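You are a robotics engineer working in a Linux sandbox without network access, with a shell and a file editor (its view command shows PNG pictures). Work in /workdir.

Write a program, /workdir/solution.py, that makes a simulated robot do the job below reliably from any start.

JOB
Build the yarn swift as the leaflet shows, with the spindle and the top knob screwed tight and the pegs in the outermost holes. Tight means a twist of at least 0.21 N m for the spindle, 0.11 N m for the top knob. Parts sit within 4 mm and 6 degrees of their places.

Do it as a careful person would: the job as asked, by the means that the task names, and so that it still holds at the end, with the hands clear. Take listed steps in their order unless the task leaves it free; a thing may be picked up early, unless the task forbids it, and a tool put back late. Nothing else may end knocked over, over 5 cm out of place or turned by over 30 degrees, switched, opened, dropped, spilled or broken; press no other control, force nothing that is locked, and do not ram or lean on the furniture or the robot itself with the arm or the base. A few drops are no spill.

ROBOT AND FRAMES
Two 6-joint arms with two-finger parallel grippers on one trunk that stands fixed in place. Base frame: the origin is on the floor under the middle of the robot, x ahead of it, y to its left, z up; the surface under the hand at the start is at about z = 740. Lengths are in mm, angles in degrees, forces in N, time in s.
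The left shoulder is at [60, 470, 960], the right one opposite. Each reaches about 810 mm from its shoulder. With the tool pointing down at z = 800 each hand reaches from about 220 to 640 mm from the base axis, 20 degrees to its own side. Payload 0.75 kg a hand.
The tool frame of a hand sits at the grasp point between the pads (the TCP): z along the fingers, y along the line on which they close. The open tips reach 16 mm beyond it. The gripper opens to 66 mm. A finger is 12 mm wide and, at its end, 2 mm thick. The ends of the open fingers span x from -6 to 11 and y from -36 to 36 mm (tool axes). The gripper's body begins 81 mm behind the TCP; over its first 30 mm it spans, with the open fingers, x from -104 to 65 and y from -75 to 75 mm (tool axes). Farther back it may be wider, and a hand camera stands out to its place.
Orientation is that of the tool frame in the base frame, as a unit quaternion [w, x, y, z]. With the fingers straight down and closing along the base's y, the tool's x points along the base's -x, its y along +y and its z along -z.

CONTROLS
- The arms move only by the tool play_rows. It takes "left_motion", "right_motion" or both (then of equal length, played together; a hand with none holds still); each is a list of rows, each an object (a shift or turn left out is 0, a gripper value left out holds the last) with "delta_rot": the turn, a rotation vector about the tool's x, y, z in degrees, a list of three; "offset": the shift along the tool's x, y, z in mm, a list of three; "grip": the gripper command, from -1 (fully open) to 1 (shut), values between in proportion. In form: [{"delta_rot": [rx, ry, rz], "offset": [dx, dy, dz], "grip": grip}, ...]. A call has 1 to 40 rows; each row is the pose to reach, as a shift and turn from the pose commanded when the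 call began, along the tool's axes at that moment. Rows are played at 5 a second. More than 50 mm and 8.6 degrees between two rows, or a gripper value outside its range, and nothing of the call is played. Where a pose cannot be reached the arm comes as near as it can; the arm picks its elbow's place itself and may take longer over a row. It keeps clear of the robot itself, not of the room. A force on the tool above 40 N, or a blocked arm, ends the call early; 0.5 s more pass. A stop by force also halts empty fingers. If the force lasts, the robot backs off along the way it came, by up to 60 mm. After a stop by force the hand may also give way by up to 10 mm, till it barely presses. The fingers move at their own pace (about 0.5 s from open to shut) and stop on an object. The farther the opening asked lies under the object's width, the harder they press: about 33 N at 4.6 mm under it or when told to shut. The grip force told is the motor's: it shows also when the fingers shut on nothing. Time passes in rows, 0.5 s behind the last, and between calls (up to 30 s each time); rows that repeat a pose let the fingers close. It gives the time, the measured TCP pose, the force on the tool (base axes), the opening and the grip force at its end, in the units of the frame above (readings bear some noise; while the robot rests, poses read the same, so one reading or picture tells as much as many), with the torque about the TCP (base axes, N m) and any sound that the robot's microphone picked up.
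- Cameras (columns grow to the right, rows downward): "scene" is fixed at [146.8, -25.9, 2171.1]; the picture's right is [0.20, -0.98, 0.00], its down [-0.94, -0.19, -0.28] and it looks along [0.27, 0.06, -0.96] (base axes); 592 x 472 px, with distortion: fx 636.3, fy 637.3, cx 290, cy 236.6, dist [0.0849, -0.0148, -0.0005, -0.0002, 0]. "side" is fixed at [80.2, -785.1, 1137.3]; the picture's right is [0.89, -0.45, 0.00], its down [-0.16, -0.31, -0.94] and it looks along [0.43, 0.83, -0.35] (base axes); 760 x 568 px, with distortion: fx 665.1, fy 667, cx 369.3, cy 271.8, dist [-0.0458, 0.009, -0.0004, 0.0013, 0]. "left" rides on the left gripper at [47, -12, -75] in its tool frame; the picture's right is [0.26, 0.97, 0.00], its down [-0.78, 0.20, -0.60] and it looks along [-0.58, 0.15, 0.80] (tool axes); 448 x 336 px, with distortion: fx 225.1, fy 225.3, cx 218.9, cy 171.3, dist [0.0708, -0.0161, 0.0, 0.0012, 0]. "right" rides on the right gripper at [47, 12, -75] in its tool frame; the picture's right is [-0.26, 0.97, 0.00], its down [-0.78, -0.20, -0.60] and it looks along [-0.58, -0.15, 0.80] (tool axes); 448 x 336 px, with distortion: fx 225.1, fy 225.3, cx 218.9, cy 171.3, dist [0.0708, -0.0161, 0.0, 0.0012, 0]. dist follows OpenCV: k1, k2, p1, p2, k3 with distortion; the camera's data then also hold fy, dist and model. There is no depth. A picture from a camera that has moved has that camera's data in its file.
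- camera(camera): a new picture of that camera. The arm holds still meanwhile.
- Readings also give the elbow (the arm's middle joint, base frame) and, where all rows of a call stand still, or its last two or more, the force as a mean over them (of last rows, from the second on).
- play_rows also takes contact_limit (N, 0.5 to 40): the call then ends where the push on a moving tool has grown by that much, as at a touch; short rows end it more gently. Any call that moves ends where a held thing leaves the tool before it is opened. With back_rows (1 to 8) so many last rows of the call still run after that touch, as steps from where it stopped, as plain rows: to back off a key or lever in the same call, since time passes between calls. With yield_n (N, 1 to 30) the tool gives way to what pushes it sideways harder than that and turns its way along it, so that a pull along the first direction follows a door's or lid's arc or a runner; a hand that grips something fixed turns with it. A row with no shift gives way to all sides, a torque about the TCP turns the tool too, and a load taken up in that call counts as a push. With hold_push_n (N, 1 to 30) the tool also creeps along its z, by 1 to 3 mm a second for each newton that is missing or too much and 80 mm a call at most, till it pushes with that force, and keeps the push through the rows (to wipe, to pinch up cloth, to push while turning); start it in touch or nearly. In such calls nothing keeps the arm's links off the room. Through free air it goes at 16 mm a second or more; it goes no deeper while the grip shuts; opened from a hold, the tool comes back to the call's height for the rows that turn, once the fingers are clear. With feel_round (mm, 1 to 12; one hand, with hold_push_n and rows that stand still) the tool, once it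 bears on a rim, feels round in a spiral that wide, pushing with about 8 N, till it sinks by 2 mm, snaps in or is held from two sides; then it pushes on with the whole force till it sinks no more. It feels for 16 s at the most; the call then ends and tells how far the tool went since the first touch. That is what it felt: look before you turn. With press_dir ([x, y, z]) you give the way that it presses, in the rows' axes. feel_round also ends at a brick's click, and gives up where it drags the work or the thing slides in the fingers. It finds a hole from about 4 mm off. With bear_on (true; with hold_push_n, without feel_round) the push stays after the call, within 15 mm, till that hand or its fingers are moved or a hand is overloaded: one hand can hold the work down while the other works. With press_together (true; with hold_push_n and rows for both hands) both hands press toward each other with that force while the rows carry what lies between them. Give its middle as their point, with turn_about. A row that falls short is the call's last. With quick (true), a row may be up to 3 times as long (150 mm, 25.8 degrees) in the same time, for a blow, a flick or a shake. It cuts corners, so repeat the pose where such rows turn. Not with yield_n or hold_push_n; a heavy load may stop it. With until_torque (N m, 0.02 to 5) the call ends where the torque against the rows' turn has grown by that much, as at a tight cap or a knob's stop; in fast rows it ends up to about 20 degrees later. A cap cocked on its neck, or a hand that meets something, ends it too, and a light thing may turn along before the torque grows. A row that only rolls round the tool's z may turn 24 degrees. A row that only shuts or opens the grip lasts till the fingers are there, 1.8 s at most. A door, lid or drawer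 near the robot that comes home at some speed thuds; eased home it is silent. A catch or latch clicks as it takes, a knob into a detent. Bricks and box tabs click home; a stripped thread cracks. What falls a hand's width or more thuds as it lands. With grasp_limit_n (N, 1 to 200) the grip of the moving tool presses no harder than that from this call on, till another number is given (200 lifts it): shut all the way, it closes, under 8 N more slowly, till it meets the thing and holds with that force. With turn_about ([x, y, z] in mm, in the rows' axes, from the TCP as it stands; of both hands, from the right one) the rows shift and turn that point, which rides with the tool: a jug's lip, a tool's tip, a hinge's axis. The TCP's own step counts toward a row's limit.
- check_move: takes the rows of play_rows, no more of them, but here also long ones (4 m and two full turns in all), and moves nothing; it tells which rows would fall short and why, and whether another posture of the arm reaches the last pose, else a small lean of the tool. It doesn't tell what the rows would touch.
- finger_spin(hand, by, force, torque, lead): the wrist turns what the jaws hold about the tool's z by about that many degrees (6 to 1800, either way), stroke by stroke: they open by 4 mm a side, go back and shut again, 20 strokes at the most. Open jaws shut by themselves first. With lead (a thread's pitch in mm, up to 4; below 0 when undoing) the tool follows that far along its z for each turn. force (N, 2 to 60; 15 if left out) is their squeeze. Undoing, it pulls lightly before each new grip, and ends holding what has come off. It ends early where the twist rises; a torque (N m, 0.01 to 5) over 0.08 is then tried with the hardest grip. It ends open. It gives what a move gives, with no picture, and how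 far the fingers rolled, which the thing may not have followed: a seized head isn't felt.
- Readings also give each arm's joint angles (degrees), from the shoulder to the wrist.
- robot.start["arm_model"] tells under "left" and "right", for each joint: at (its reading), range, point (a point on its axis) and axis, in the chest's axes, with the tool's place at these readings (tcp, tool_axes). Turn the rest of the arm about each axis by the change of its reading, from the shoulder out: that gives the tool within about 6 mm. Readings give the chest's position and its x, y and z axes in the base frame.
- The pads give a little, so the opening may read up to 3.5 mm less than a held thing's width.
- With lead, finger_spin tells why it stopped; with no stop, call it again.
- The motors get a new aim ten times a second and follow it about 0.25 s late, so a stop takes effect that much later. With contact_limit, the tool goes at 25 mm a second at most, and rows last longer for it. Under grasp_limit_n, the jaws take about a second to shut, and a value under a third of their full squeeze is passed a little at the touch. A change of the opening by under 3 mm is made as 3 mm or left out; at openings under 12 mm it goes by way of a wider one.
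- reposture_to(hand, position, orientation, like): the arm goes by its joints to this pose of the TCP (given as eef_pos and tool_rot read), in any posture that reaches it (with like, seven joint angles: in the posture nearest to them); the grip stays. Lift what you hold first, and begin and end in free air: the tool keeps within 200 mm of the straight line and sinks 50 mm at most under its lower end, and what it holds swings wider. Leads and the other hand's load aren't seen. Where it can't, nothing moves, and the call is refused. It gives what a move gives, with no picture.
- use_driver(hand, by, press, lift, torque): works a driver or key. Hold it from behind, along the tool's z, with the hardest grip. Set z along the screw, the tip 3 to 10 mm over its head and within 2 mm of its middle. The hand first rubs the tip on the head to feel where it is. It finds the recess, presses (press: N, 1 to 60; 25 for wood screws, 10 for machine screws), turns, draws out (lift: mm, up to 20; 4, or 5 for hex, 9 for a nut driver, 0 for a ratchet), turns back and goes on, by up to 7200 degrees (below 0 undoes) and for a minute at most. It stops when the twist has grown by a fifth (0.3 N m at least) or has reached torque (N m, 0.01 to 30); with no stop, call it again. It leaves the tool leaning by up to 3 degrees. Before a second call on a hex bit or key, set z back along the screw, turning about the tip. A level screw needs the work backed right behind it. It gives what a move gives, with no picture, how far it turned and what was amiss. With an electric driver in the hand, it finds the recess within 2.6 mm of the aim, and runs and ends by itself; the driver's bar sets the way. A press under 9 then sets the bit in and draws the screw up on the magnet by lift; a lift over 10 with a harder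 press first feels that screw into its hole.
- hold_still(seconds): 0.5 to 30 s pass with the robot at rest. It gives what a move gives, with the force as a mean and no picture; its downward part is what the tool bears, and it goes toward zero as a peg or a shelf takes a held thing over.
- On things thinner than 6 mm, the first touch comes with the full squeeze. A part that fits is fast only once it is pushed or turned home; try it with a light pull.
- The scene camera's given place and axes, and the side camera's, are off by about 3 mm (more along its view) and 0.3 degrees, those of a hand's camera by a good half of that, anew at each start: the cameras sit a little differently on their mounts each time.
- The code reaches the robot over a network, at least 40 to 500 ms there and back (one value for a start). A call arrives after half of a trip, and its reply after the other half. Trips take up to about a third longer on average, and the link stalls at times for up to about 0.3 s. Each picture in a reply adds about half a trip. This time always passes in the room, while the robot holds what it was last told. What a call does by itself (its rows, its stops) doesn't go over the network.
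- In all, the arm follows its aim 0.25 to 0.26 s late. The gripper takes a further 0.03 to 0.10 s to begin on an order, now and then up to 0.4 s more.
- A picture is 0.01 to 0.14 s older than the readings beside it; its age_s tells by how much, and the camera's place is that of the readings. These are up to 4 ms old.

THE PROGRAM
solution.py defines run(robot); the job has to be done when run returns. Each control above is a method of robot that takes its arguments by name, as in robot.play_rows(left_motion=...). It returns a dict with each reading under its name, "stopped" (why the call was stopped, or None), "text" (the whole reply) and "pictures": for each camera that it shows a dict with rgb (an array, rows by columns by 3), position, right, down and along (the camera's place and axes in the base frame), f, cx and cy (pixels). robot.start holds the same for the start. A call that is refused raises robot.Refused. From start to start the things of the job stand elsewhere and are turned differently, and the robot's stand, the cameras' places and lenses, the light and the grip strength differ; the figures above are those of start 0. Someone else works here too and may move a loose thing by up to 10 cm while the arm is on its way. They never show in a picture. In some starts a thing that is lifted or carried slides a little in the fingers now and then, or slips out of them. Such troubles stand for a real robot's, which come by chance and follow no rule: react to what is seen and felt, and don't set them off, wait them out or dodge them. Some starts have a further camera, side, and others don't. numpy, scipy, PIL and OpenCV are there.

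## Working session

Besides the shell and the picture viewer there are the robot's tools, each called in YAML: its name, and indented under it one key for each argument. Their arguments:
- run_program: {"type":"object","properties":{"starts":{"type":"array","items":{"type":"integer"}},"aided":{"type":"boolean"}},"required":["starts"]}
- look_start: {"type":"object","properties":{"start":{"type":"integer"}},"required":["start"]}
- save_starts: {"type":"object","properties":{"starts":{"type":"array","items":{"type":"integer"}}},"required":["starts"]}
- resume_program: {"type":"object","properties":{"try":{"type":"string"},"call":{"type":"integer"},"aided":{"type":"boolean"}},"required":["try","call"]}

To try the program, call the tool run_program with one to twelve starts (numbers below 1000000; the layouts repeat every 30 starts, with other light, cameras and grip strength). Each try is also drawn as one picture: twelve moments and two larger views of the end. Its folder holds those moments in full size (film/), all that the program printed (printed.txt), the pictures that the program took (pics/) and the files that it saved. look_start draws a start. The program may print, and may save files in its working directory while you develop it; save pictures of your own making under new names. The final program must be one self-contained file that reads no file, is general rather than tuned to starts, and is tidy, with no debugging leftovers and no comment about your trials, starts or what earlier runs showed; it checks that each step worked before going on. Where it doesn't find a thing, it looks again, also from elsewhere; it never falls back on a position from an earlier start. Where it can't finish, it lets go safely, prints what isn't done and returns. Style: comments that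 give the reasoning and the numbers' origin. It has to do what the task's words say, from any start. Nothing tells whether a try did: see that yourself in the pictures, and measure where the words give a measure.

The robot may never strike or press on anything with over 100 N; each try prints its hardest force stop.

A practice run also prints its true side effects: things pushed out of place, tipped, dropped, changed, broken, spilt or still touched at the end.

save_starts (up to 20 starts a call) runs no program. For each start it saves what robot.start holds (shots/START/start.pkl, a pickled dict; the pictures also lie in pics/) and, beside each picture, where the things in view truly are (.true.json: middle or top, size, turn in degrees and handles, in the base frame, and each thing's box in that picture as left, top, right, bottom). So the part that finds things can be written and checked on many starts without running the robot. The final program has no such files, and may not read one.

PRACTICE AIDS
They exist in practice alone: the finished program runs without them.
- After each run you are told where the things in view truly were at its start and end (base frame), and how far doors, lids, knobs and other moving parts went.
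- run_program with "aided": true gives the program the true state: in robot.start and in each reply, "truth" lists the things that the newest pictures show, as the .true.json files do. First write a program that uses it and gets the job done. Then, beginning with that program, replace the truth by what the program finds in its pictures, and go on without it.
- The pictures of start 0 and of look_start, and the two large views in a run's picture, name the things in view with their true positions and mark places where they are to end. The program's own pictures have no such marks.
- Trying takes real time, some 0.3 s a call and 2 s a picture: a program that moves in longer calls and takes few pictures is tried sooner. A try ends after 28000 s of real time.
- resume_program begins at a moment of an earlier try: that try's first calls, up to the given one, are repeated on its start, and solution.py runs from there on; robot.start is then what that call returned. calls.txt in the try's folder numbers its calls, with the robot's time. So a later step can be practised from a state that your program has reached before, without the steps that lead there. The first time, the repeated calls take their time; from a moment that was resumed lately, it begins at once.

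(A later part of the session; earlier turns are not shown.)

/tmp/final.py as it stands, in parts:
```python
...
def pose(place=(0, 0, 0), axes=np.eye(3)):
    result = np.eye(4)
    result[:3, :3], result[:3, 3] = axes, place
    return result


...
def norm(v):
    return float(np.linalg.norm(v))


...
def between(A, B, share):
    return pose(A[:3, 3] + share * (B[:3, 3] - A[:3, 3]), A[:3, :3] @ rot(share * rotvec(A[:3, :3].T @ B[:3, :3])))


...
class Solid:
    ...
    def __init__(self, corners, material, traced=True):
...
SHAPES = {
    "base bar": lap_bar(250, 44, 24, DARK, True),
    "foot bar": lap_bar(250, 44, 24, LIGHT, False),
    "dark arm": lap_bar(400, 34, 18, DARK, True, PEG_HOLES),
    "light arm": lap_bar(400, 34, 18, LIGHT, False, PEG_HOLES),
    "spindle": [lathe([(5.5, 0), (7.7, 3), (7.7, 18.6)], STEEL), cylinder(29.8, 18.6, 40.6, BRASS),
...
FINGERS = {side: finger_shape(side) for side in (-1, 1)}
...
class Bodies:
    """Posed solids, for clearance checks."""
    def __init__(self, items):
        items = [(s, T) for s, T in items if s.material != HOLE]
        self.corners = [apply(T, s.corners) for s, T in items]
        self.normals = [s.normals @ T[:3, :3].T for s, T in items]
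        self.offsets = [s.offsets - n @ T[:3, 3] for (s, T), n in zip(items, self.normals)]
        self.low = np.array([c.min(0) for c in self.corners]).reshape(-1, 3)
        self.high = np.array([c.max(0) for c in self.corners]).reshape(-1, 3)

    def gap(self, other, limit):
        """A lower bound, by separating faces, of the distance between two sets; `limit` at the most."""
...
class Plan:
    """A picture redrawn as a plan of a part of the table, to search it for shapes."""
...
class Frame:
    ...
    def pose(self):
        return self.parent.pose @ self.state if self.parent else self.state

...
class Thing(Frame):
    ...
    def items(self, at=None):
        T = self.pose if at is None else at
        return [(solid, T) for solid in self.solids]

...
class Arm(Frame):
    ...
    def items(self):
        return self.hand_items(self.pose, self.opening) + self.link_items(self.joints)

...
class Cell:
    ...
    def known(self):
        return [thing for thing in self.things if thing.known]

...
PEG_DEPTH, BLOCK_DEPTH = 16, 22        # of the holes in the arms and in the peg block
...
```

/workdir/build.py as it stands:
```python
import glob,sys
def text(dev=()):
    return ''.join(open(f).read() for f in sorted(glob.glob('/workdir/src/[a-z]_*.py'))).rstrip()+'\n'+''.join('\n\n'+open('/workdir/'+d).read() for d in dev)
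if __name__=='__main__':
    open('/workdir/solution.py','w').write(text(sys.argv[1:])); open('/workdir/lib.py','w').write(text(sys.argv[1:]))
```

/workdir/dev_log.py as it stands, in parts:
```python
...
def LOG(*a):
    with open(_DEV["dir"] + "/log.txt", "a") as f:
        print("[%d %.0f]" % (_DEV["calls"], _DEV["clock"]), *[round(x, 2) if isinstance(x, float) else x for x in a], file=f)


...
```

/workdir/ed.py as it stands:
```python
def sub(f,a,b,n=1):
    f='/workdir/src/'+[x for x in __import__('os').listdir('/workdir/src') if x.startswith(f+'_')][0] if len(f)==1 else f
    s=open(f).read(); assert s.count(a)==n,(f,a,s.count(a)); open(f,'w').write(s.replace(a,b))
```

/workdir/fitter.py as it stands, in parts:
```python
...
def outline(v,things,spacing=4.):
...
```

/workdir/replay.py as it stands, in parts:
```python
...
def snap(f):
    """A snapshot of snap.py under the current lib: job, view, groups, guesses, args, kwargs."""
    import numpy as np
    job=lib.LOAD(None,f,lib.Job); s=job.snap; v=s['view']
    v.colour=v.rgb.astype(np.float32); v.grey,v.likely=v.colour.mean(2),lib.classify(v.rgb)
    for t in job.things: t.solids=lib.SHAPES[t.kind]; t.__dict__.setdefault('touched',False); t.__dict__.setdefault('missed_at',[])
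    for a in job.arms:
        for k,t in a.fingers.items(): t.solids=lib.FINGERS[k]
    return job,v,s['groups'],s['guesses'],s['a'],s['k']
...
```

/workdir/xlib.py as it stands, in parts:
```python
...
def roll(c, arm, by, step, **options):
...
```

```bash
cd /workdir && export OMP_NUM_THREADS=1 OPENBLAS_NUM_THREADS=1 && python3 - <<'E'
from ed import sub
sub('d', '''        self.fingers = {s: Thing(belief, "finger", FINGERS[s]) for s in FINGERS}
''', '')
sub('c', '''    def __init__(self, belief, kind, solids=None):''', '''    def __init__(self, belief, kind):''')
sub('c', '''kind, solids or SHAPES[kind]''', '''kind, SHAPES[kind]''')
sub('c', '''                w = weight * trusted[outline.owner] / (1 + (miss / (max(0.6, scale * (reach or 100)) + outline.ripple)) ** 2) ** 2
''', '''                spread = max(0.6, scale * (reach or 100)) + outline.ripple
                w = weight * trusted[outline.owner] / (1 + (miss / spread) ** 2) ** 2
''')
sub('f', '''        plan, parts = Plan(view, self.low, self.high + 60, [], 60), Bodies([item for t in self.known() for item in t.items()])
''', '''        plan = Plan(view, self.low, self.high + 60, [], 60)
        parts = Bodies([item for thing in self.known() for item in thing.items()])
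''')
sub('g', '''    return np.vstack([np.linspace(a, b, int(norm(b - a) / 12) + 1, endpoint=False) for a, b in zip(hull, np.roll(hull, 1, 0))])
''', '''    sides = zip(hull, np.roll(hull, 1, 0))
    return np.vstack([np.linspace(a, b, int(norm(b - a) / 12) + 1, endpoint=False) for a, b in sides])
''')
sub('h', '''            room = min(Bodies(bar.items(between(bar.pose, there.at, share))).gap(here.obstacles, 20) for share in (0.5, 1, 1.1))
''', '''            way = (between(bar.pose, there.at, share) for share in (0.5, 1, 1.1))
            room = min(Bodies(bar.items(T)).gap(here.obstacles, 20) for T in way)
''')
sub('j', '''        holes = [(bar, pose([side * x, 0, 18 - PEG_DEPTH]), PEG_DEPTH) for bar in bars for x in distances for side in (-1, 1)]
        return [(bar, seat, depth) for bar, seat, depth in holes
''', '''        seats = [pose([side * x, 0, 18 - PEG_DEPTH]) for x in distances for side in (-1, 1)]
        return [(bar, seat, PEG_DEPTH) for bar in bars for seat in seats
''')
sub('j', '''        cost, angle = min(options, key=first)
        LOG("present", thing.kind, cost, angle, options[0][0])
''', '''        angle = min(options, key=first)[1]
        LOG("present", thing.kind, min(options, key=first), options[0][0])
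''')
E
grep -n "spread" src/c_world.py | head; sed -i 's/for k,t in a.fingers.items()/for k,t in a.__dict__.get("fingers",{}).items()/' replay.py; python3 build.py dev_log.py; python3 t16.py v/a.png 3 10 2>&1 | cut -c1-250; python3 final.py; cp solution.py final_v1.py; grep -c "" solution.py; grep -n "open(\|pickle\|DEV\|LOG" solution.py
```

```text
48:                spread = max(0.6, scale * (reach or 100)) + outline.ripple
49:                w = weight * trusted[outline.owner] / (1 + (miss / spread) ** 2) ** 2
3 15s base:l0>(440,195) foot:l0 spindle:l49*! spacer:l12 washer:l12 dark:r0>(300,-80) dark:l12 swing45 light:l0 washer:r24>(390,-5) washer:l12 knob:l0 peg:r19 swing-75 peg:r12 swing-90 peg:r12 swing-90 peg:r12 
10 17s knob:l0>(455,365) base:l12>(405,105) washer:l0>(305,5) foot:l0 DRAG light l12 30 spindle:l39* spacer:l0 washer:l0 dark:r16*>(395,-85) dark:l24*>(515,365) dark:l0 swing-30 light:l0 washer:r0>(260,-55) washer:l0 knob:l0 peg:r12 peg:r12 swing-105
unknown set()
unused {'run'}
unused attrs set()
2462 lines; long: []
2461
```

run_program:
  starts: [120,121,122,123,124,125,126,127,128,129,130,131]

```text
start 120: the program ran to its end; ended at 1238 s after 666 calls; force stops 0; side effects: none; picture: runs/038_start120/film.png
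truly, at the start (base frame, mm): swift base bar middle [537.0, -28.0, 752.0], turned -5.0 degrees; swift foot bar middle [411.0, 321.0, 752.0], turned -95.0 degrees; spacer middle [605.0, 277.0, 750.0], turned -145.0 degrees; thick washer middle [575.0, -128.0, 744.0], turned -133.0 degrees; swift arm middle [320.0, -199.0, 749.0], turned -97.0 degrees; swift arm middle [315.0, 267.0, 749.0], turned -92.0 degrees; thick washer middle [477.0, 124.0, 744.0], turned 101.0 degrees; yarn peg middle [486.0, -227.0, 807.0], turned -100.0 degrees; yarn peg middle [478.0, -274.0, 807.0], turned -100.0 degrees; yarn peg middle [470.0, -321.0, 807.0], turned -100.0 degrees; yarn peg middle [462.0, -369.0, 807.0], turned -100.0 degrees; spindle middle [685.0, 126.0, 755.0], turned -85.0 degrees; top knob middle [514.0, 465.0, 752.0], turned -21.0 degrees; peg block middle [474.0, -298.0, 755.0], turned -100.0 degrees; spindle block middle [518.0, 390.0, 754.0], turned -90.0 degrees
truly, at the end (base frame, mm): swift base bar middle [488.0, 155.0, 752.0], turned 59.0 degrees; swift foot bar middle [488.0, 155.0, 752.0], turned -30.0 degrees; spacer middle [488.0, 155.0, 796.0], turned -85.0 degrees; thick washer middle [488.0, 155.0, 836.0], turned -9.0 degrees; swift arm middle [488.0, 156.0, 823.0], turned 158.0 degrees; swift arm middle [488.0, 156.0, 823.0], turned 67.0 degrees; thick washer middle [488.0, 155.0, 810.0], turned -127.0 degrees; yarn peg middle [418.0, -12.0, 876.0], turned -82.0 degrees; yarn peg middle [319.0, 222.0, 876.0], turned -157.0 degrees; yarn peg middle [557.0, 323.0, 876.0], turned 146.0 degrees; yarn peg middle [656.0, 89.0, 876.0], turned 81.0 degrees; spindle middle [488.0, 155.0, 798.0], turned -13.0 degrees; top knob middle [488.0, 155.0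, 853.0], turned 2.0 degrees; cork brake ring middle [378.0, -680.0, 744.0], turned -90.0 degrees; cork brake ring middle [408.0, -600.0, 744.0], turned -90.0 degrees; cork brake ring middle [378.0, -520.0, 744.0], turned -90.0 degrees
The swift is built.

start 121: the program ran to its end; ended at 1228 s after 724 calls; force stops 0; side effects: none; picture: runs/038_start121/film.png
truly, at the start (base frame, mm): swift base bar middle [433.0, -24.0, 752.0], turned 29.0 degrees; swift foot bar middle [416.0, 364.0, 752.0], turned -80.0 degrees; spacer middle [468.0, 108.0, 750.0], turned 108.0 degrees; thick washer middle [317.0, -185.0, 744.0], turned 71.0 degrees; swift arm middle [616.0, -179.0, 749.0], turned -93.0 degrees; swift arm middle [313.0, 297.0, 749.0], turned -93.0 degrees; thick washer middle [591.0, 269.0, 744.0], turned -142.0 degrees; yarn peg middle [497.0, -207.0, 807.0], turned -93.0 degrees; yarn peg middle [494.0, -255.0, 807.0], turned -93.0 degrees; yarn peg middle [491.0, -303.0, 807.0], turned -93.0 degrees; yarn peg middle [488.0, -351.0, 807.0], turned -93.0 degrees; spindle middle [647.0, 246.0, 755.0], turned 73.0 degrees; top knob middle [616.0, 132.0, 752.0], turned -4.0 degrees; peg block middle [493.0, -279.0, 755.0], turned -93.0 degrees; cork brake ring middle [378.0, -470.0, 744.0], turned -90.0 degrees; steel rod middle [586.0, -478.0, 836.0], turned -90.0 degrees
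truly, at the end (base frame, mm): swift base bar middle [431.0, 76.0, 752.0], turned 17.0 degrees; swift foot bar middle [431.0, 76.0, 752.0], turned -73.0 degrees; spacer middle [431.0, 76.0, 796.0], turned 112.0 degrees; thick washer middle [431.0, 76.0, 836.0], turned 95.0 degrees; swift arm middle [431.0, 76.0, 823.0], turned 23.0 degrees; swift arm middle [431.0, 76.0, 823.0], turned 114.0 degrees; thick washer middle [432.0, 76.0, 810.0], turned -18.0 degrees; yarn peg middle [264.0, 5.0, 876.0], turned -52.0 degrees; yarn peg middle [504.0, -89.0, 876.0], turned 24.0 degrees; yarn peg middle [597.0, 147.0, 876.0], turned 145.0 degrees; yarn peg middle [357.0, 242.0, 876.0], turned 171.0 degrees; spindle middle [431.0, 76.0, 798.0], turned 41.0 degrees; top knob middle [431.0, 76.0, 853.0], turned -8.0 degrees; cork brake ring middle [378.0, -630.0, 744.0], turned -90.0 degrees; cork brake ring middle [408.0, -550.0, 744.0], turned -90.0 degrees; yarn guide post middle [508.0, -640.0, 808.0], turned -90.0 degrees
The swift is built.

start 122: the program ran to its end; ended at 1394 s after 780 calls; force stops 0; side effects: none; picture: runs/038_start122/film.png
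truly, at the start (base frame, mm): swift base bar middle [557.0, -288.0, 752.0], turned 106.0 degrees; swift foot bar middle [317.0, 297.0, 752.0], turned -88.0 degrees; spacer middle [497.0, 165.0, 750.0], turned -15.0 degrees; thick washer middle [403.0, 55.0, 744.0], turned 42.0 degrees; swift arm middle [261.0, -295.0, 749.0], turned -87.0 degrees; swift arm middle [207.0, 187.0, 749.0], turned -89.0 degrees; thick washer middle [271.0, 59.0, 744.0], turned 60.0 degrees; yarn peg middle [390.0, -228.0, 807.0], turned -98.0 degrees; yarn peg middle [384.0, -276.0, 807.0], turned -98.0 degrees; yarn peg middle [377.0, -323.0, 807.0], turned -98.0 degrees; yarn peg middle [371.0, -371.0, 807.0], turned -98.0 degrees; spindle middle [519.0, 17.0, 755.0], turned 87.0 degrees; top knob middle [501.0, -88.0, 752.0], turned -54.0 degrees; peg block middle [381.0, -300.0, 755.0], turned -98.0 degrees; spindle block middle [418.0, 340.0, 754.0], turned -90.0 degrees; steel rod middle [486.0, -578.0, 836.0], turned -90.0 degrees
truly, at the end (base frame, mm): swift base bar middle [407.0, 144.0, 752.0], turned 91.0 degrees; swift foot bar middle [407.0, 144.0, 752.0], turned 1.0 degrees; spacer middle [406.0, 144.0, 796.0], turned 16.0 degrees; thick washer middle [407.0, 144.0, 810.0], turned 103.0 degrees; swift arm middle [407.0, 143.0, 823.0], turned -18.0 degrees; swift arm middle [407.0, 144.0, 823.0], turned -109.0 degrees; thick washer middle [407.0, 144.0, 836.0], turned 132.0 degrees; yarn peg middle [347.0, -28.0, 876.0], turned -79.0 degrees; yarn peg middle [235.0, 200.0, 876.0], turned -168.0 degrees; yarn peg middle [467.0, 314.0, 876.0], turned 105.0 degrees; yarn peg middle [579.0, 86.0, 876.0], turned 71.0 degrees; spindle middle [407.0, 144.0, 798.0],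 turned -3.0 degrees; top knob middle [407.0, 144.0, 853.0], turned -53.0 degrees; steel rod middle [486.0, -628.0, 836.0], turned -90.0 degrees; steel rod middle [486.0, -678.0, 836.0], turned -90.0 degrees; steel rod middle [486.0, -578.0, 836.0], turned -90.0 degrees
The swift is built.

start 123: the program ran to its end; ended at 1514 s after 722 calls; force stops 0; side effects: none; picture: runs/038_start123/film.png
truly, at the start (base frame, mm): swift base bar middle [458.0, 289.0, 752.0], turned -90.0 degrees; swift foot bar middle [366.0, 305.0, 752.0], turned 91.0 degrees; spacer middle [511.0, 100.0, 750.0], turned 42.0 degrees; thick washer middle [590.0, -79.0, 744.0], turned -142.0 degrees; swift arm middle [362.0, -174.0, 749.0], turned -90.0 degrees; swift arm middle [250.0, 247.0, 749.0], turned -92.0 degrees; thick washer middle [611.0, 210.0, 744.0], turned -94.0 degrees; yarn peg middle [435.0, -100.0, 807.0], turned -64.0 degrees; yarn peg middle [456.0, -143.0, 807.0], turned -64.0 degrees; yarn peg middle [477.0, -187.0, 807.0], turned -64.0 degrees; yarn peg middle [498.0, -230.0, 807.0], turned -64.0 degrees; spindle middle [612.0, 497.0, 755.0], turned -73.0 degrees; top knob middle [330.0, 473.0, 752.0], turned -140.0 degrees; spindle block middle [468.0, 490.0, 754.0], turned -90.0 degrees; peg block middle [467.0, -165.0, 755.0], turned -64.0 degrees
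truly, at the end (base frame, mm): swift base bar middle [429.0, 196.0, 752.0], turned -92.0 degrees; swift foot bar middle [429.0, 196.0, 752.0], turned 179.0 degrees; spacer middle [429.0, 196.0, 796.0], turned 36.0 degrees; thick washer middle [429.0, 196.0, 836.0], turned 60.0 degrees; swift arm middle [429.0, 196.0, 823.0], turned 67.0 degrees; swift arm middle [429.0, 196.0, 823.0], turned 157.0 degrees; thick washer middle [429.0, 196.0, 810.0], turned 20.0 degrees; yarn peg middle [357.0, 30.0, 876.0], turned -38.0 degrees; yarn peg middle [263.0, 268.0, 876.0], turned -127.0 degrees; yarn peg middle [502.0, 362.0, 876.0], turned 145.0 degrees; yarn peg middle [595.0, 123.0, 876.0], turned 78.0 degrees; spindle middle [429.0, 196.0, 798.0], turned -19.0 degrees; top knob middle [429.0, 196.0, 853.0], turned -177.0 degrees; cork brake ring middle [328.0, -580.0, 744.0], turned -90.0 degrees; yarn guide post middle [458.0, -590.0, 808.0], turned -90.0 degrees; cork brake ring middle [358.0, -500.0, 744.0], turned -90.0 degrees
The swift is built.

start 124: the program ran to its end; ended at 1240 s after 719 calls; force stops 0; side effects: none; picture: runs/038_start124/film.png
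truly, at the start (base frame, mm): swift base bar middle [501.0, -45.0, 752.0], turned 91.0 degrees; swift foot bar middle [480.0, 185.0, 752.0], turned 2.0 degrees; spacer middle [595.0, 363.0, 750.0], turned -77.0 degrees; thick washer middle [504.0, -244.0, 744.0], turned -51.0 degrees; swift arm middle [289.0, -173.0, 749.0], turned -93.0 degrees; swift arm middle [280.0, 316.0, 749.0], turned 85.0 degrees; thick washer middle [619.0, 279.0, 744.0], turned -89.0 degrees; yarn peg middle [412.0, -184.0, 807.0], turned -99.0 degrees; yarn peg middle [404.0, -231.0, 807.0], turned -99.0 degrees; yarn peg middle [397.0, -279.0, 807.0], turned -99.0 degrees; yarn peg middle [389.0, -326.0, 807.0], turned -99.0 degrees; spindle middle [505.0, 340.0, 755.0], turned -142.0 degrees; top knob middle [591.0, 78.0, 752.0], turned -7.0 degrees; peg block middle [401.0, -255.0, 755.0], turned -99.0 degrees; steel rod middle [536.0, -478.0, 836.0], turned -90.0 degrees; cork brake ring middle [328.0, -470.0, 744.0], turned -90.0 degrees
truly, at the end (base frame, mm): swift base bar middle [458.0, 103.0, 752.0], turned 177.0 degrees; swift foot bar middle [457.0, 103.0, 752.0], turned -93.0 degrees; spacer middle [458.0, 103.0, 796.0], turned -81.0 degrees; thick washer middle [457.0, 103.0, 836.0], turned -4.0 degrees; swift arm middle [457.0, 103.0, 823.0], turned 65.0 degrees; swift arm middle [457.0, 103.0, 823.0], turned -26.0 degrees; thick washer middle [457.0, 103.0, 810.0], turned 2.0 degrees; yarn peg middle [380.0, -61.0, 876.0], turned -85.0 degrees; yarn peg middle [295.0, 183.0, 876.0], turned -177.0 degrees; yarn peg middle [535.0, 267.0, 876.0], turned 95.0 degrees; yarn peg middle [620.0, 23.0, 876.0], turned 53.0 degrees; spindle middle [458.0, 103.0, 798.0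], turned 25.0 degrees; top knob middle [458.0, 103.0, 853.0], turned -36.0 degrees; cork brake ring middle [328.0, -630.0, 744.0], turned -90.0 degrees; yarn guide post middle [458.0, -640.0, 808.0], turned -90.0 degrees; cork brake ring middle [358.0, -550.0, 744.0], turned -90.0 degrees
The swift is built.

start 125: the program ran to its end; ended at 1474 s after 823 calls; force stops 0; side effects: none; picture: runs/038_start125/film.png
truly, at the start (base frame, mm): swift base bar middle [415.0, 65.0, 752.0], turned -97.0 degrees; swift foot bar middle [346.0, 442.0, 752.0], turned -82.0 degrees; spacer middle [490.0, 268.0, 750.0], turned -151.0 degrees; thick washer middle [609.0, 175.0, 744.0], turned 158.0 degrees; swift arm middle [286.0, -86.0, 749.0], turned -96.0 degrees; swift arm middle [244.0, 401.0, 749.0], turned 95.0 degrees; thick washer middle [428.0, 267.0, 744.0], turned 73.0 degrees; yarn peg middle [530.0, -8.0, 807.0], turned -96.0 degrees; yarn peg middle [525.0, -56.0, 807.0], turned -96.0 degrees; yarn peg middle [521.0, -104.0, 807.0], turned -96.0 degrees; yarn peg middle [516.0, -152.0, 807.0], turned -96.0 degrees; spindle middle [559.0, 569.0, 755.0], turned 93.0 degrees; top knob middle [505.0, 210.0, 752.0], turned 70.0 degrees; peg block middle [523.0, -80.0, 755.0], turned -96.0 degrees; cork brake ring middle [328.0, -370.0, 744.0], turned -90.0 degrees; steel rod middle [536.0, -378.0, 836.0], turned -90.0 degrees
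truly, at the end (base frame, mm): swift base bar middle [417.0, 224.0, 752.0], turned 35.0 degrees; swift foot bar middle [418.0, 224.0, 752.0], turned -55.0 degrees; spacer middle [418.0, 224.0, 796.0], turned -165.0 degrees; thick washer middle [417.0, 224.0, 836.0], turned -88.0 degrees; swift arm middle [417.0, 224.0, 823.0], turned 40.0 degrees; swift arm middle [417.0, 224.0, 823.0], turned -51.0 degrees; thick washer middle [417.0, 224.0, 810.0], turned 146.0 degrees; yarn peg middle [455.0, 325.0, 748.0], turned 97.0 degrees; yarn peg middle [278.0, 110.0, 876.0], turned -84.0 degrees; yarn peg middle [531.0, 82.0, 875.0], turned 5.0 degrees; yarn peg middle [557.0, 339.0, 876.0], turned 74.0 degrees; spindle middle [417.0, 224.0, 798.0], turned -14.0 degrees; top knob middle [417.0, 224.0, 853.0], turned 52.0 degrees; cork brake ring middle [328.0, -530.0, 744.0], turned -90.0 degrees; yarn guide post middle [458.0, -540.0, 808.0], turned -90.0 degrees; lazy kate base middle [451.0, -750.0, 761.0], turned -90.0 degrees
Stopped because no hand can take the peg to its place. Not done: fit the peg.

start 126: the program ran to its end; ended at 1640 s after 794 calls; force stops 0; side effects: none; picture: runs/038_start126/film.png
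truly, at the start (base frame, mm): swift base bar middle [568.0, 96.0, 752.0], turned -96.0 degrees; swift foot bar middle [383.0, 363.0, 752.0], turned -84.0 degrees; spacer middle [229.0, 379.0, 750.0], turned 30.0 degrees; thick washer middle [496.0, -75.0, 744.0], turned 164.0 degrees; swift arm middle [266.0, -143.0, 749.0], turned 95.0 degrees; swift arm middle [297.0, 312.0, 749.0], turned -92.0 degrees; thick washer middle [406.0, 92.0, 744.0], turned 77.0 degrees; yarn peg middle [411.0, -123.0, 807.0], turned -102.0 degrees; yarn peg middle [401.0, -170.0, 807.0], turned -102.0 degrees; yarn peg middle [392.0, -217.0, 807.0], turned -102.0 degrees; yarn peg middle [382.0, -264.0, 807.0], turned -102.0 degrees; spindle middle [564.0, 323.0, 755.0], turned -69.0 degrees; top knob middle [468.0, 377.0, 752.0], turned 153.0 degrees; spindle block middle [468.0, 490.0, 754.0], turned -90.0 degrees; peg block middle [397.0, -194.0, 755.0], turned -102.0 degrees; leaflet middle [759.0, 101.0, 873.0], turned -80.0 degrees
truly, at the end (base frame, mm): swift base bar middle [441.0, 128.0, 752.0], turned -154.0 degrees; swift foot bar middle [441.0, 128.0, 752.0], turned -63.0 degrees; spacer middle [441.0, 128.0, 796.0], turned 10.0 degrees; thick washer middle [441.0, 128.0, 836.0], turned -131.0 degrees; swift arm middle [441.0, 128.0, 823.0], turned -116.0 degrees; swift arm middle [441.0, 128.0, 823.0], turned 153.0 degrees; thick washer middle [441.0, 128.0, 810.0], turned -171.0 degrees; yarn peg middle [361.0, -35.0, 876.0], turned -101.0 degrees; yarn peg middle [279.0, 209.0, 876.0], turned -177.0 degrees; yarn peg middle [520.0, 290.0, 876.0], turned 109.0 degrees; yarn peg middle [602.0, 47.0, 876.0], turned 48.0 degrees; spindle middle [441.0, 128.0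, 798.0], turned 145.0 degrees; top knob middle [441.0, 128.0, 853.0], turned 105.0 degrees; cork brake ring middle [328.0, -580.0, 744.0], turned -90.0 degrees; yarn guide post middle [458.0, -590.0, 808.0], turned -90.0 degrees; cork brake ring middle [358.0, -500.0, 744.0], turned -90.0 degrees
The swift is built.

start 127: the program ran to its end; ended at 1337 s after 754 calls; force stops 1, the hardest at 40 N; side effects: none; picture: runs/038_start127/film.png
truly, at the start (base frame, mm): swift base bar middle [429.0, 100.0, 752.0], turned 98.0 degrees; swift foot bar middle [382.0, 441.0, 752.0], turned 90.0 degrees; spacer middle [529.0, 362.0, 750.0], turned 110.0 degrees; thick washer middle [511.0, 9.0, 744.0], turned 164.0 degrees; swift arm middle [256.0, -131.0, 749.0], turned -86.0 degrees; swift arm middle [286.0, 304.0, 749.0], turned -77.0 degrees; thick washer middle [515.0, 177.0, 744.0], turned 148.0 degrees; yarn peg middle [411.0, -106.0, 807.0], turned -69.0 degrees; yarn peg middle [428.0, -151.0, 807.0], turned -69.0 degrees; yarn peg middle [446.0, -196.0, 807.0], turned -69.0 degrees; yarn peg middle [463.0, -240.0, 807.0], turned -69.0 degrees; spindle middle [606.0, 451.0, 755.0], turned -52.0 degrees; top knob middle [584.0, 265.0, 752.0], turned 64.0 degrees; peg block middle [437.0, -173.0, 755.0], turned -69.0 degrees; spindle block middle [468.0, 490.0, 754.0], turned -90.0 degrees; leaflet middle [698.0, 0.0, 873.0], turned -80.0 degrees
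truly, at the end (base frame, mm): swift base bar middle [399.0, 119.0, 752.0], turned 73.0 degrees; swift foot bar middle [399.0, 119.0, 752.0], turned -17.0 degrees; spacer middle [399.0, 120.0, 796.0], turned 27.0 degrees; thick washer middle [399.0, 119.0, 836.0], turned 3.0 degrees; swift arm middle [399.0, 119.0, 823.0], turned 118.0 degrees; swift arm middle [399.0, 119.0, 823.0], turned -151.0 degrees; thick washer middle [399.0, 119.0, 810.0], turned -54.0 degrees; yarn peg middle [240.0, 31.0, 876.0], turned -46.0 degrees; yarn peg middle [484.0, -41.0, 876.0], turned 59.0 degrees; yarn peg middle [314.0, 279.0, 876.0], turned 133.0 degrees; yarn peg middle [557.0, 207.0, 876.0], turned 150.0 degrees; spindle middle [399.0, 119.0, 798.0], turned -171.0 degrees; top knob middle [399.0, 119.0, 853.0], turned 92.0 degrees; yarn guide post middle [458.0, -590.0, 808.0], turned -90.0 degrees; cork brake ring middle [328.0, -580.0, 744.0], turned -90.0 degrees; cork brake ring middle [358.0, -500.0, 744.0], turned -90.0 degrees
The swift is built.

start 128: the program ran to its end; ended at 1428 s after 715 calls; force stops 0; side effects: none; picture: runs/038_start128/film.png
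truly, at the start (base frame, mm): swift base bar middle [425.0, 113.0, 752.0], turned -89.0 degrees; swift foot bar middle [582.0, 368.0, 752.0], turned 74.0 degrees; spacer middle [355.0, 107.0, 750.0], turned 16.0 degrees; thick washer middle [556.0, 26.0, 744.0], turned -168.0 degrees; swift arm middle [438.0, -238.0, 749.0], turned 178.0 degrees; swift arm middle [277.0, 385.0, 749.0], turned -87.0 degrees; thick washer middle [558.0, 163.0, 744.0], turned 162.0 degrees; yarn peg middle [315.0, -22.0, 807.0], turned -107.0 degrees; yarn peg middle [301.0, -68.0, 807.0], turned -107.0 degrees; yarn peg middle [286.0, -114.0, 807.0], turned -107.0 degrees; yarn peg middle [272.0, -160.0, 807.0], turned -107.0 degrees; spindle middle [317.0, 552.0, 758.0], turned 27.0 degrees; top knob middle [503.0, 118.0, 752.0], turned -98.0 degrees; peg block middle [294.0, -91.0, 755.0], turned -107.0 degrees; cork brake ring middle [328.0, -320.0, 744.0], turned -90.0 degrees; steel rod middle [536.0, -328.0, 836.0], turned -90.0 degrees
truly, at the end (base frame, mm): swift base bar middle [461.0, 377.0, 752.0], turned 68.0 degrees; swift foot bar middle [461.0, 377.0, 752.0], turned -21.0 degrees; spacer middle [461.0, 377.0, 796.0], turned 53.0 degrees; thick washer middle [462.0, 378.0, 836.0], turned -13.0 degrees; swift arm middle [462.0, 377.0, 823.0], turned 45.0 degrees; swift arm middle [462.0, 377.0, 823.0], turned -45.0 degrees; thick washer middle [462.0, 378.0, 810.0], turned -132.0 degrees; yarn peg middle [334.0, 250.0, 876.0], turned -90.0 degrees; yarn peg middle [334.0, 505.0, 876.0], turned -46.0 degrees; yarn peg middle [590.0, 250.0, 876.0], turned -79.0 degrees; yarn peg middle [590.0, 505.0, 876.0], turned -34.0 degrees; spindle middle [461.0, 377.0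, 798.0], turned -149.0 degrees; top knob middle [461.0, 377.0, 853.0], turned -81.0 degrees; cork brake ring middle [328.0, -480.0, 744.0], turned -90.0 degrees; yarn guide post middle [458.0, -490.0, 808.0], turned -90.0 degrees; lazy kate base middle [451.0, -700.0, 761.0], turned -90.0 degrees
The swift is built.

start 129: the program ran to its end; ended at 1393 s after 773 calls; force stops 0; side effects: none; picture: runs/038_start129/film.png
truly, at the start (base frame, mm): swift base bar middle [381.0, 17.0, 752.0], turned 75.0 degrees; swift foot bar middle [305.0, 308.0, 752.0], turned -96.0 degrees; spacer middle [478.0, 96.0, 750.0], turned 65.0 degrees; thick washer middle [503.0, 22.0, 744.0], turned 74.0 degrees; swift arm middle [226.0, -207.0, 749.0], turned -89.0 degrees; swift arm middle [219.0, 296.0, 749.0], turned -90.0 degrees; thick washer middle [396.0, 212.0, 744.0], turned 6.0 degrees; yarn peg middle [371.0, -221.0, 807.0], turned -65.0 degrees; yarn peg middle [392.0, -265.0, 807.0], turned -65.0 degrees; yarn peg middle [412.0, -308.0, 807.0], turned -65.0 degrees; yarn peg middle [432.0, -352.0, 807.0], turned -65.0 degrees; spindle middle [539.0, 157.0, 755.0], turned -4.0 degrees; top knob middle [566.0, 103.0, 752.0], turned 23.0 degrees; peg block middle [402.0, -287.0, 755.0], turned -65.0 degrees; spindle block middle [418.0, 440.0, 754.0], turned -90.0 degrees; steel rod middle [486.0, -478.0, 836.0], turned -90.0 degrees
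truly, at the end (base frame, mm): swift base bar middle [414.0, 231.0, 752.0], turned 89.0 degrees; swift foot bar middle [415.0, 231.0, 752.0], turned 0.0 degrees; spacer middle [415.0, 231.0, 796.0], turned 19.0 degrees; thick washer middle [414.0, 231.0, 836.0], turned 53.0 degrees; swift arm middle [415.0, 231.0, 823.0], turned -127.0 degrees; swift arm middle [414.0, 231.0, 823.0], turned 143.0 degrees; thick washer middle [414.0, 231.0, 810.0], turned -145.0 degrees; yarn peg middle [305.0, 87.0, 876.0], turned -37.0 degrees; yarn peg middle [560.0, 123.0, 876.0], turned 48.0 degrees; yarn peg middle [524.0, 375.0, 876.0], turned 156.0 degrees; yarn peg middle [269.0, 339.0, 876.0], turned -160.0 degrees; spindle middle [414.0, 231.0, 798.0], turned -137.0 degrees; top knob middle [414.0, 231.0, 853.0], turned 21.0 degrees; yarn guide post middle [408.0, -640.0, 808.0], turned -90.0 degrees; steel rod middle [486.0, -578.0, 836.0], turned -90.0 degrees; cork brake ring middle [278.0, -630.0, 744.0], turned -90.0 degrees
The swift is built.

start 130: the program ran to its end; ended at 651 s after 323 calls; force stops 0; side effects: none; picture: runs/038_start130/film.png
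truly, at the start (base frame, mm): swift base bar middle [432.0, 13.0, 752.0], turned -13.0 degrees; swift foot bar middle [307.0, 372.0, 752.0], turned -88.0 degrees; spacer middle [415.0, 301.0, 750.0], turned -51.0 degrees; thick washer middle [347.0, -357.0, 744.0], turned -85.0 degrees; swift arm middle [228.0, -163.0, 749.0], turned 96.0 degrees; swift arm middle [219.0, 261.0, 749.0], turned -96.0 degrees; thick washer middle [410.0, 185.0, 744.0], turned 105.0 degrees; yarn peg middle [360.0, -139.0, 807.0], turned -104.0 degrees; yarn peg middle [348.0, -186.0, 807.0], turned -104.0 degrees; yarn peg middle [337.0, -233.0, 807.0], turned -104.0 degrees; yarn peg middle [325.0, -279.0, 807.0], turned -104.0 degrees; spindle middle [513.0, 261.0, 755.0], turned -79.0 degrees; top knob middle [342.0, 149.0, 752.0], turned -99.0 degrees; peg block middle [342.0, -209.0, 755.0], turned -104.0 degrees; steel rod middle [486.0, -428.0, 836.0], turned -90.0 degrees; cork brake ring middle [278.0, -420.0, 744.0], turned -90.0 degrees
truly, at the end (base frame, mm): swift base bar middle [408.0, 111.0, 752.0], turned -2.0 degrees; swift foot bar middle [408.0, 111.0, 752.0], turned -91.0 degrees; spacer middle [408.0, 111.0, 796.0], turned -117.0 degrees; thick washer middle [347.0, -357.0, 744.0], turned -85.0 degrees; swift arm middle [228.0, -163.0, 749.0], turned 96.0 degrees; swift arm middle [241.0, 258.0, 749.0], turned -96.0 degrees; thick washer middle [408.0, 111.0, 810.0], turned 143.0 degrees; yarn peg middle [360.0, -139.0, 807.0], turned -104.0 degrees; yarn peg middle [348.0, -186.0, 807.0], turned -104.0 degrees; yarn peg middle [337.0, -233.0, 807.0], turned -104.0 degrees; yarn peg middle [325.0, -279.0, 807.0], turned -104.0 degrees; spindle middle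 [408.0, 111.0, 798.0], turned -7.0 degrees; top knob middle [388.0, 374.0, 752.0], turned -67.0 degrees; yarn guide post middle [408.0, -590.0, 808.0], turned -90.0 degrees; cork brake ring middle [278.0, -580.0, 744.0], turned -90.0 degrees; steel rod middle [486.0, -528.0, 836.0], turned -90.0 degrees
Stopped because no hand can take the dark arm to its place. Not done: fit the dark arm, fit the light arm, fit the washer, fit the knob, fit the peg, fit the peg, fit the peg, fit the peg.

start 131: the program ran to its end; ended at 1394 s after 761 calls; force stops 0; side effects: none; picture: runs/038_start131/film.png
truly, at the start (base frame, mm): swift base bar middle [412.0, -74.0, 752.0], turned -93.0 degrees; swift foot bar middle [348.0, 235.0, 752.0], turned -91.0 degrees; spacer middle [486.0, -56.0, 750.0], turned -130.0 degrees; thick washer middle [569.0, -90.0, 744.0], turned -150.0 degrees; swift arm middle [308.0, -310.0, 749.0], turned -94.0 degrees; swift arm middle [272.0, 200.0, 749.0], turned -88.0 degrees; thick washer middle [297.0, -57.0, 744.0], turned -158.0 degrees; yarn peg middle [457.0, -292.0, 807.0], turned -100.0 degrees; yarn peg middle [448.0, -339.0, 807.0], turned -100.0 degrees; yarn peg middle [440.0, -386.0, 807.0], turned -100.0 degrees; yarn peg middle [432.0, -434.0, 807.0], turned -100.0 degrees; spindle middle [657.0, 333.0, 755.0], turned -83.0 degrees; top knob middle [505.0, 192.0, 752.0], turned -94.0 degrees; peg block middle [444.0, -363.0, 755.0], turned -100.0 degrees; steel rod middle [536.0, -578.0, 836.0], turned -90.0 degrees; steel rod middle [536.0, -628.0, 836.0], turned -90.0 degrees
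truly, at the end (base frame, mm): swift base bar middle [465.0, 81.0, 752.0], turned -143.0 degrees; swift foot bar middle [465.0, 81.0, 752.0], turned -52.0 degrees; spacer middle [465.0, 81.0, 796.0], turned -89.0 degrees; thick washer middle [466.0, 81.0, 810.0], turned -15.0 degrees; swift arm middle [466.0, 81.0, 823.0], turned 73.0 degrees; swift arm middle [466.0, 81.0, 823.0], turned 162.0 degrees; thick washer middle [466.0, 81.0, 836.0], turned -39.0 degrees; yarn peg middle [414.0, -93.0, 876.0], turned -76.0 degrees; yarn peg middle [293.0, 135.0, 876.0], turned -152.0 degrees; yarn peg middle [517.0, 254.0, 876.0], turned 118.0 degrees; yarn peg middle [638.0, 26.0, 876.0], turned 84.0 degrees; spindle middle [465.0, 81.0, 798.0], turned 4.0 degrees; top knob middle [465.0, 81.0, 853.0], turned -107.0 degrees; cork brake ring middle [328.0, -570.0, 744.0], turned -90.0 degrees; cork brake ring middle [358.0, -650.0, 744.0], turned -90.0 degrees; cork brake ring middle [328.0, -730.0, 744.0], turned -90.0 degrees
The swift is built.
```

View /workdir/runs/038_start125/film.png

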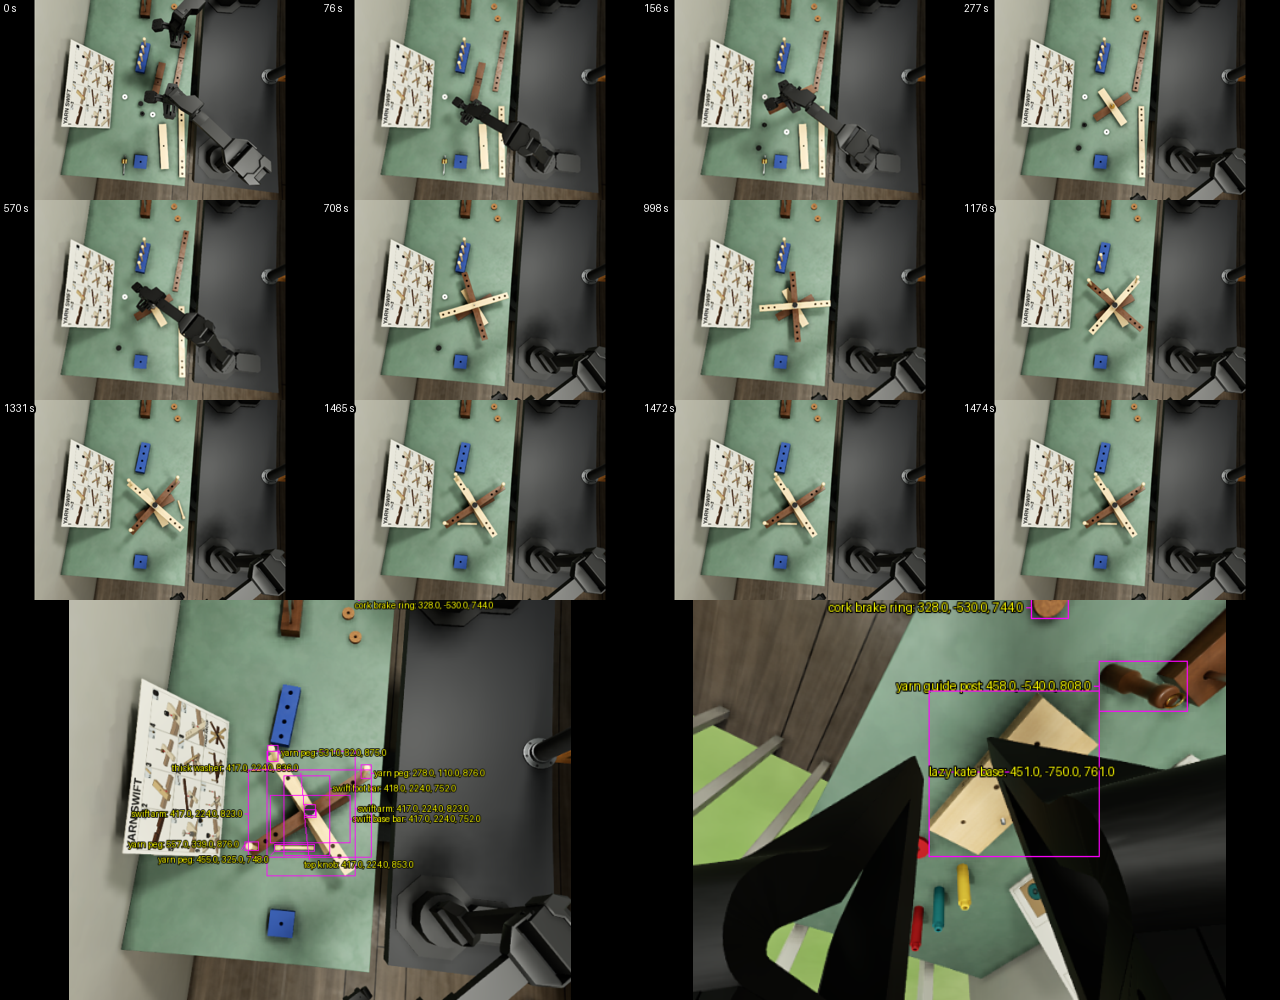

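```bash
cd /workdir && ls runs/038_start125 && ls runs/038_start125/pics | tail -5 && tail -3 runs/038_start125/calls.txt && grep -v "play_rows$\|camera$" runs/038_start125/calls.txt | cut -c1-160 | head; grep -v "play_rows$\|camera$" runs/038_start127/calls.txt | cut -c1-160 | head -8; cat runs/038_start127/printed.txt | head -5; python3 build.py dev_log.py
```

```text
calls.txt
film
film.png
pics
printed.txt
solution.py
877_scene.png
878_scene.json
878_scene.png
879_scene.json
879_scene.png
821 1472.5 s camera
822 1472.9 s camera
823 1473.4 s camera
The swift is built.
```

run_program:
  starts: [125,130]

```text
start 125: the program ran to its end; ended at 1247 s after 676 calls; force stops 0; side effects: none; picture: runs/039_start125/film.png
truly, at the start (base frame, mm): swift base bar middle [415.0, 65.0, 752.0], turned -97.0 degrees; swift foot bar middle [346.0, 442.0, 752.0], turned -82.0 degrees; spacer middle [490.0, 268.0, 750.0], turned -151.0 degrees; thick washer middle [609.0, 175.0, 744.0], turned 158.0 degrees; swift arm middle [286.0, -86.0, 749.0], turned -96.0 degrees; swift arm middle [244.0, 401.0, 749.0], turned 95.0 degrees; thick washer middle [428.0, 267.0, 744.0], turned 73.0 degrees; yarn peg middle [530.0, -8.0, 807.0], turned -96.0 degrees; yarn peg middle [525.0, -56.0, 807.0], turned -96.0 degrees; yarn peg middle [521.0, -104.0, 807.0], turned -96.0 degrees; yarn peg middle [516.0, -152.0, 807.0], turned -96.0 degrees; spindle middle [559.0, 569.0, 755.0], turned 93.0 degrees; top knob middle [505.0, 210.0, 752.0], turned 70.0 degrees; peg block middle [523.0, -80.0, 755.0], turned -96.0 degrees; cork brake ring middle [328.0, -370.0, 744.0], turned -90.0 degrees; steel rod middle [536.0, -378.0, 836.0], turned -90.0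 degrees
truly, at the end (base frame, mm): swift base bar middle [429.0, 230.0, 752.0], turned 41.0 degrees; swift foot bar middle [429.0, 230.0, 752.0], turned -49.0 degrees; spacer middle [429.0, 230.0, 796.0], turned -168.0 degrees; thick washer middle [429.0, 230.0, 836.0], turned -137.0 degrees; swift arm middle [429.0, 230.0, 823.0], turned -12.0 degrees; swift arm middle [429.0, 230.0, 823.0], turned -103.0 degrees; thick washer middle [429.0, 230.0, 810.0], turned 112.0 degrees; yarn peg middle [389.0, 53.0, 876.0], turned -71.0 degrees; yarn peg middle [252.0, 267.0, 876.0], turned -146.0 degrees; yarn peg middle [469.0, 407.0, 876.0], turned 121.0 degrees; yarn peg middle [606.0, 193.0, 876.0], turned 33.0 degrees; spindle middle [429.0, 230.0, 798.0], turned -9.0 degrees; top knob middle [429.0, 230.0, 853.0], turned 61.0 degrees; cork brake ring middle [328.0, -530.0, 744.0], turned -90.0 degrees; yarn guide post middle [458.0, -540.0, 808.0], turned -90.0 degrees; lazy kate base middle [451.0, -750.0, 761.0], turned -90.0 degrees
The swift is built.

start 130: the program ran to its end; ended at 666 s after 327 calls; force stops 0; side effects: none; picture: runs/039_start130/film.png
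truly, at the start (base frame, mm): swift base bar middle [432.0, 13.0, 752.0], turned -13.0 degrees; swift foot bar middle [307.0, 372.0, 752.0], turned -88.0 degrees; spacer middle [415.0, 301.0, 750.0], turned -51.0 degrees; thick washer middle [347.0, -357.0, 744.0], turned -85.0 degrees; swift arm middle [228.0, -163.0, 749.0], turned 96.0 degrees; swift arm middle [219.0, 261.0, 749.0], turned -96.0 degrees; thick washer middle [410.0, 185.0, 744.0], turned 105.0 degrees; yarn peg middle [360.0, -139.0, 807.0], turned -104.0 degrees; yarn peg middle [348.0, -186.0, 807.0], turned -104.0 degrees; yarn peg middle [337.0, -233.0, 807.0], turned -104.0 degrees; yarn peg middle [325.0, -279.0, 807.0], turned -104.0 degrees; spindle middle [513.0, 261.0, 755.0], turned -79.0 degrees; top knob middle [342.0, 149.0, 752.0], turned -99.0 degrees; peg block middle [342.0, -209.0, 755.0], turned -104.0 degrees; steel rod middle [486.0, -428.0, 836.0], turned -90.0 degrees; cork brake ring middle [278.0, -420.0, 744.0], turned -90.0 degrees
truly, at the end (base frame, mm): swift base bar middle [404.0, 110.0, 752.0], turned -4.0 degrees; swift foot bar middle [404.0, 110.0, 752.0], turned -94.0 degrees; spacer middle [405.0, 110.0, 796.0], turned -71.0 degrees; thick washer middle [347.0, -357.0, 744.0], turned -85.0 degrees; swift arm middle [228.0, -163.0, 749.0], turned 96.0 degrees; swift arm middle [240.0, 257.0, 749.0], turned -96.0 degrees; thick washer middle [404.0, 110.0, 810.0], turned 140.0 degrees; yarn peg middle [360.0, -139.0, 807.0], turned -104.0 degrees; yarn peg middle [348.0, -186.0, 807.0], turned -104.0 degrees; yarn peg middle [337.0, -233.0, 807.0], turned -104.0 degrees; yarn peg middle [325.0, -279.0, 807.0], turned -104.0 degrees; spindle middle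 [404.0, 110.0, 798.0], turned -27.0 degrees; top knob middle [387.0, 376.0, 752.0], turned -68.0 degrees; yarn guide post middle [408.0, -590.0, 808.0], turned -90.0 degrees; cork brake ring middle [278.0, -580.0, 744.0], turned -90.0 degrees; steel rod middle [486.0, -528.0, 836.0], turned -90.0 degrees
Stopped because no hand can take the dark arm to its place. Not done: fit the dark arm, fit the light arm, fit the washer, fit the knob, fit the peg, fit the peg, fit the peg, fit the peg.
```

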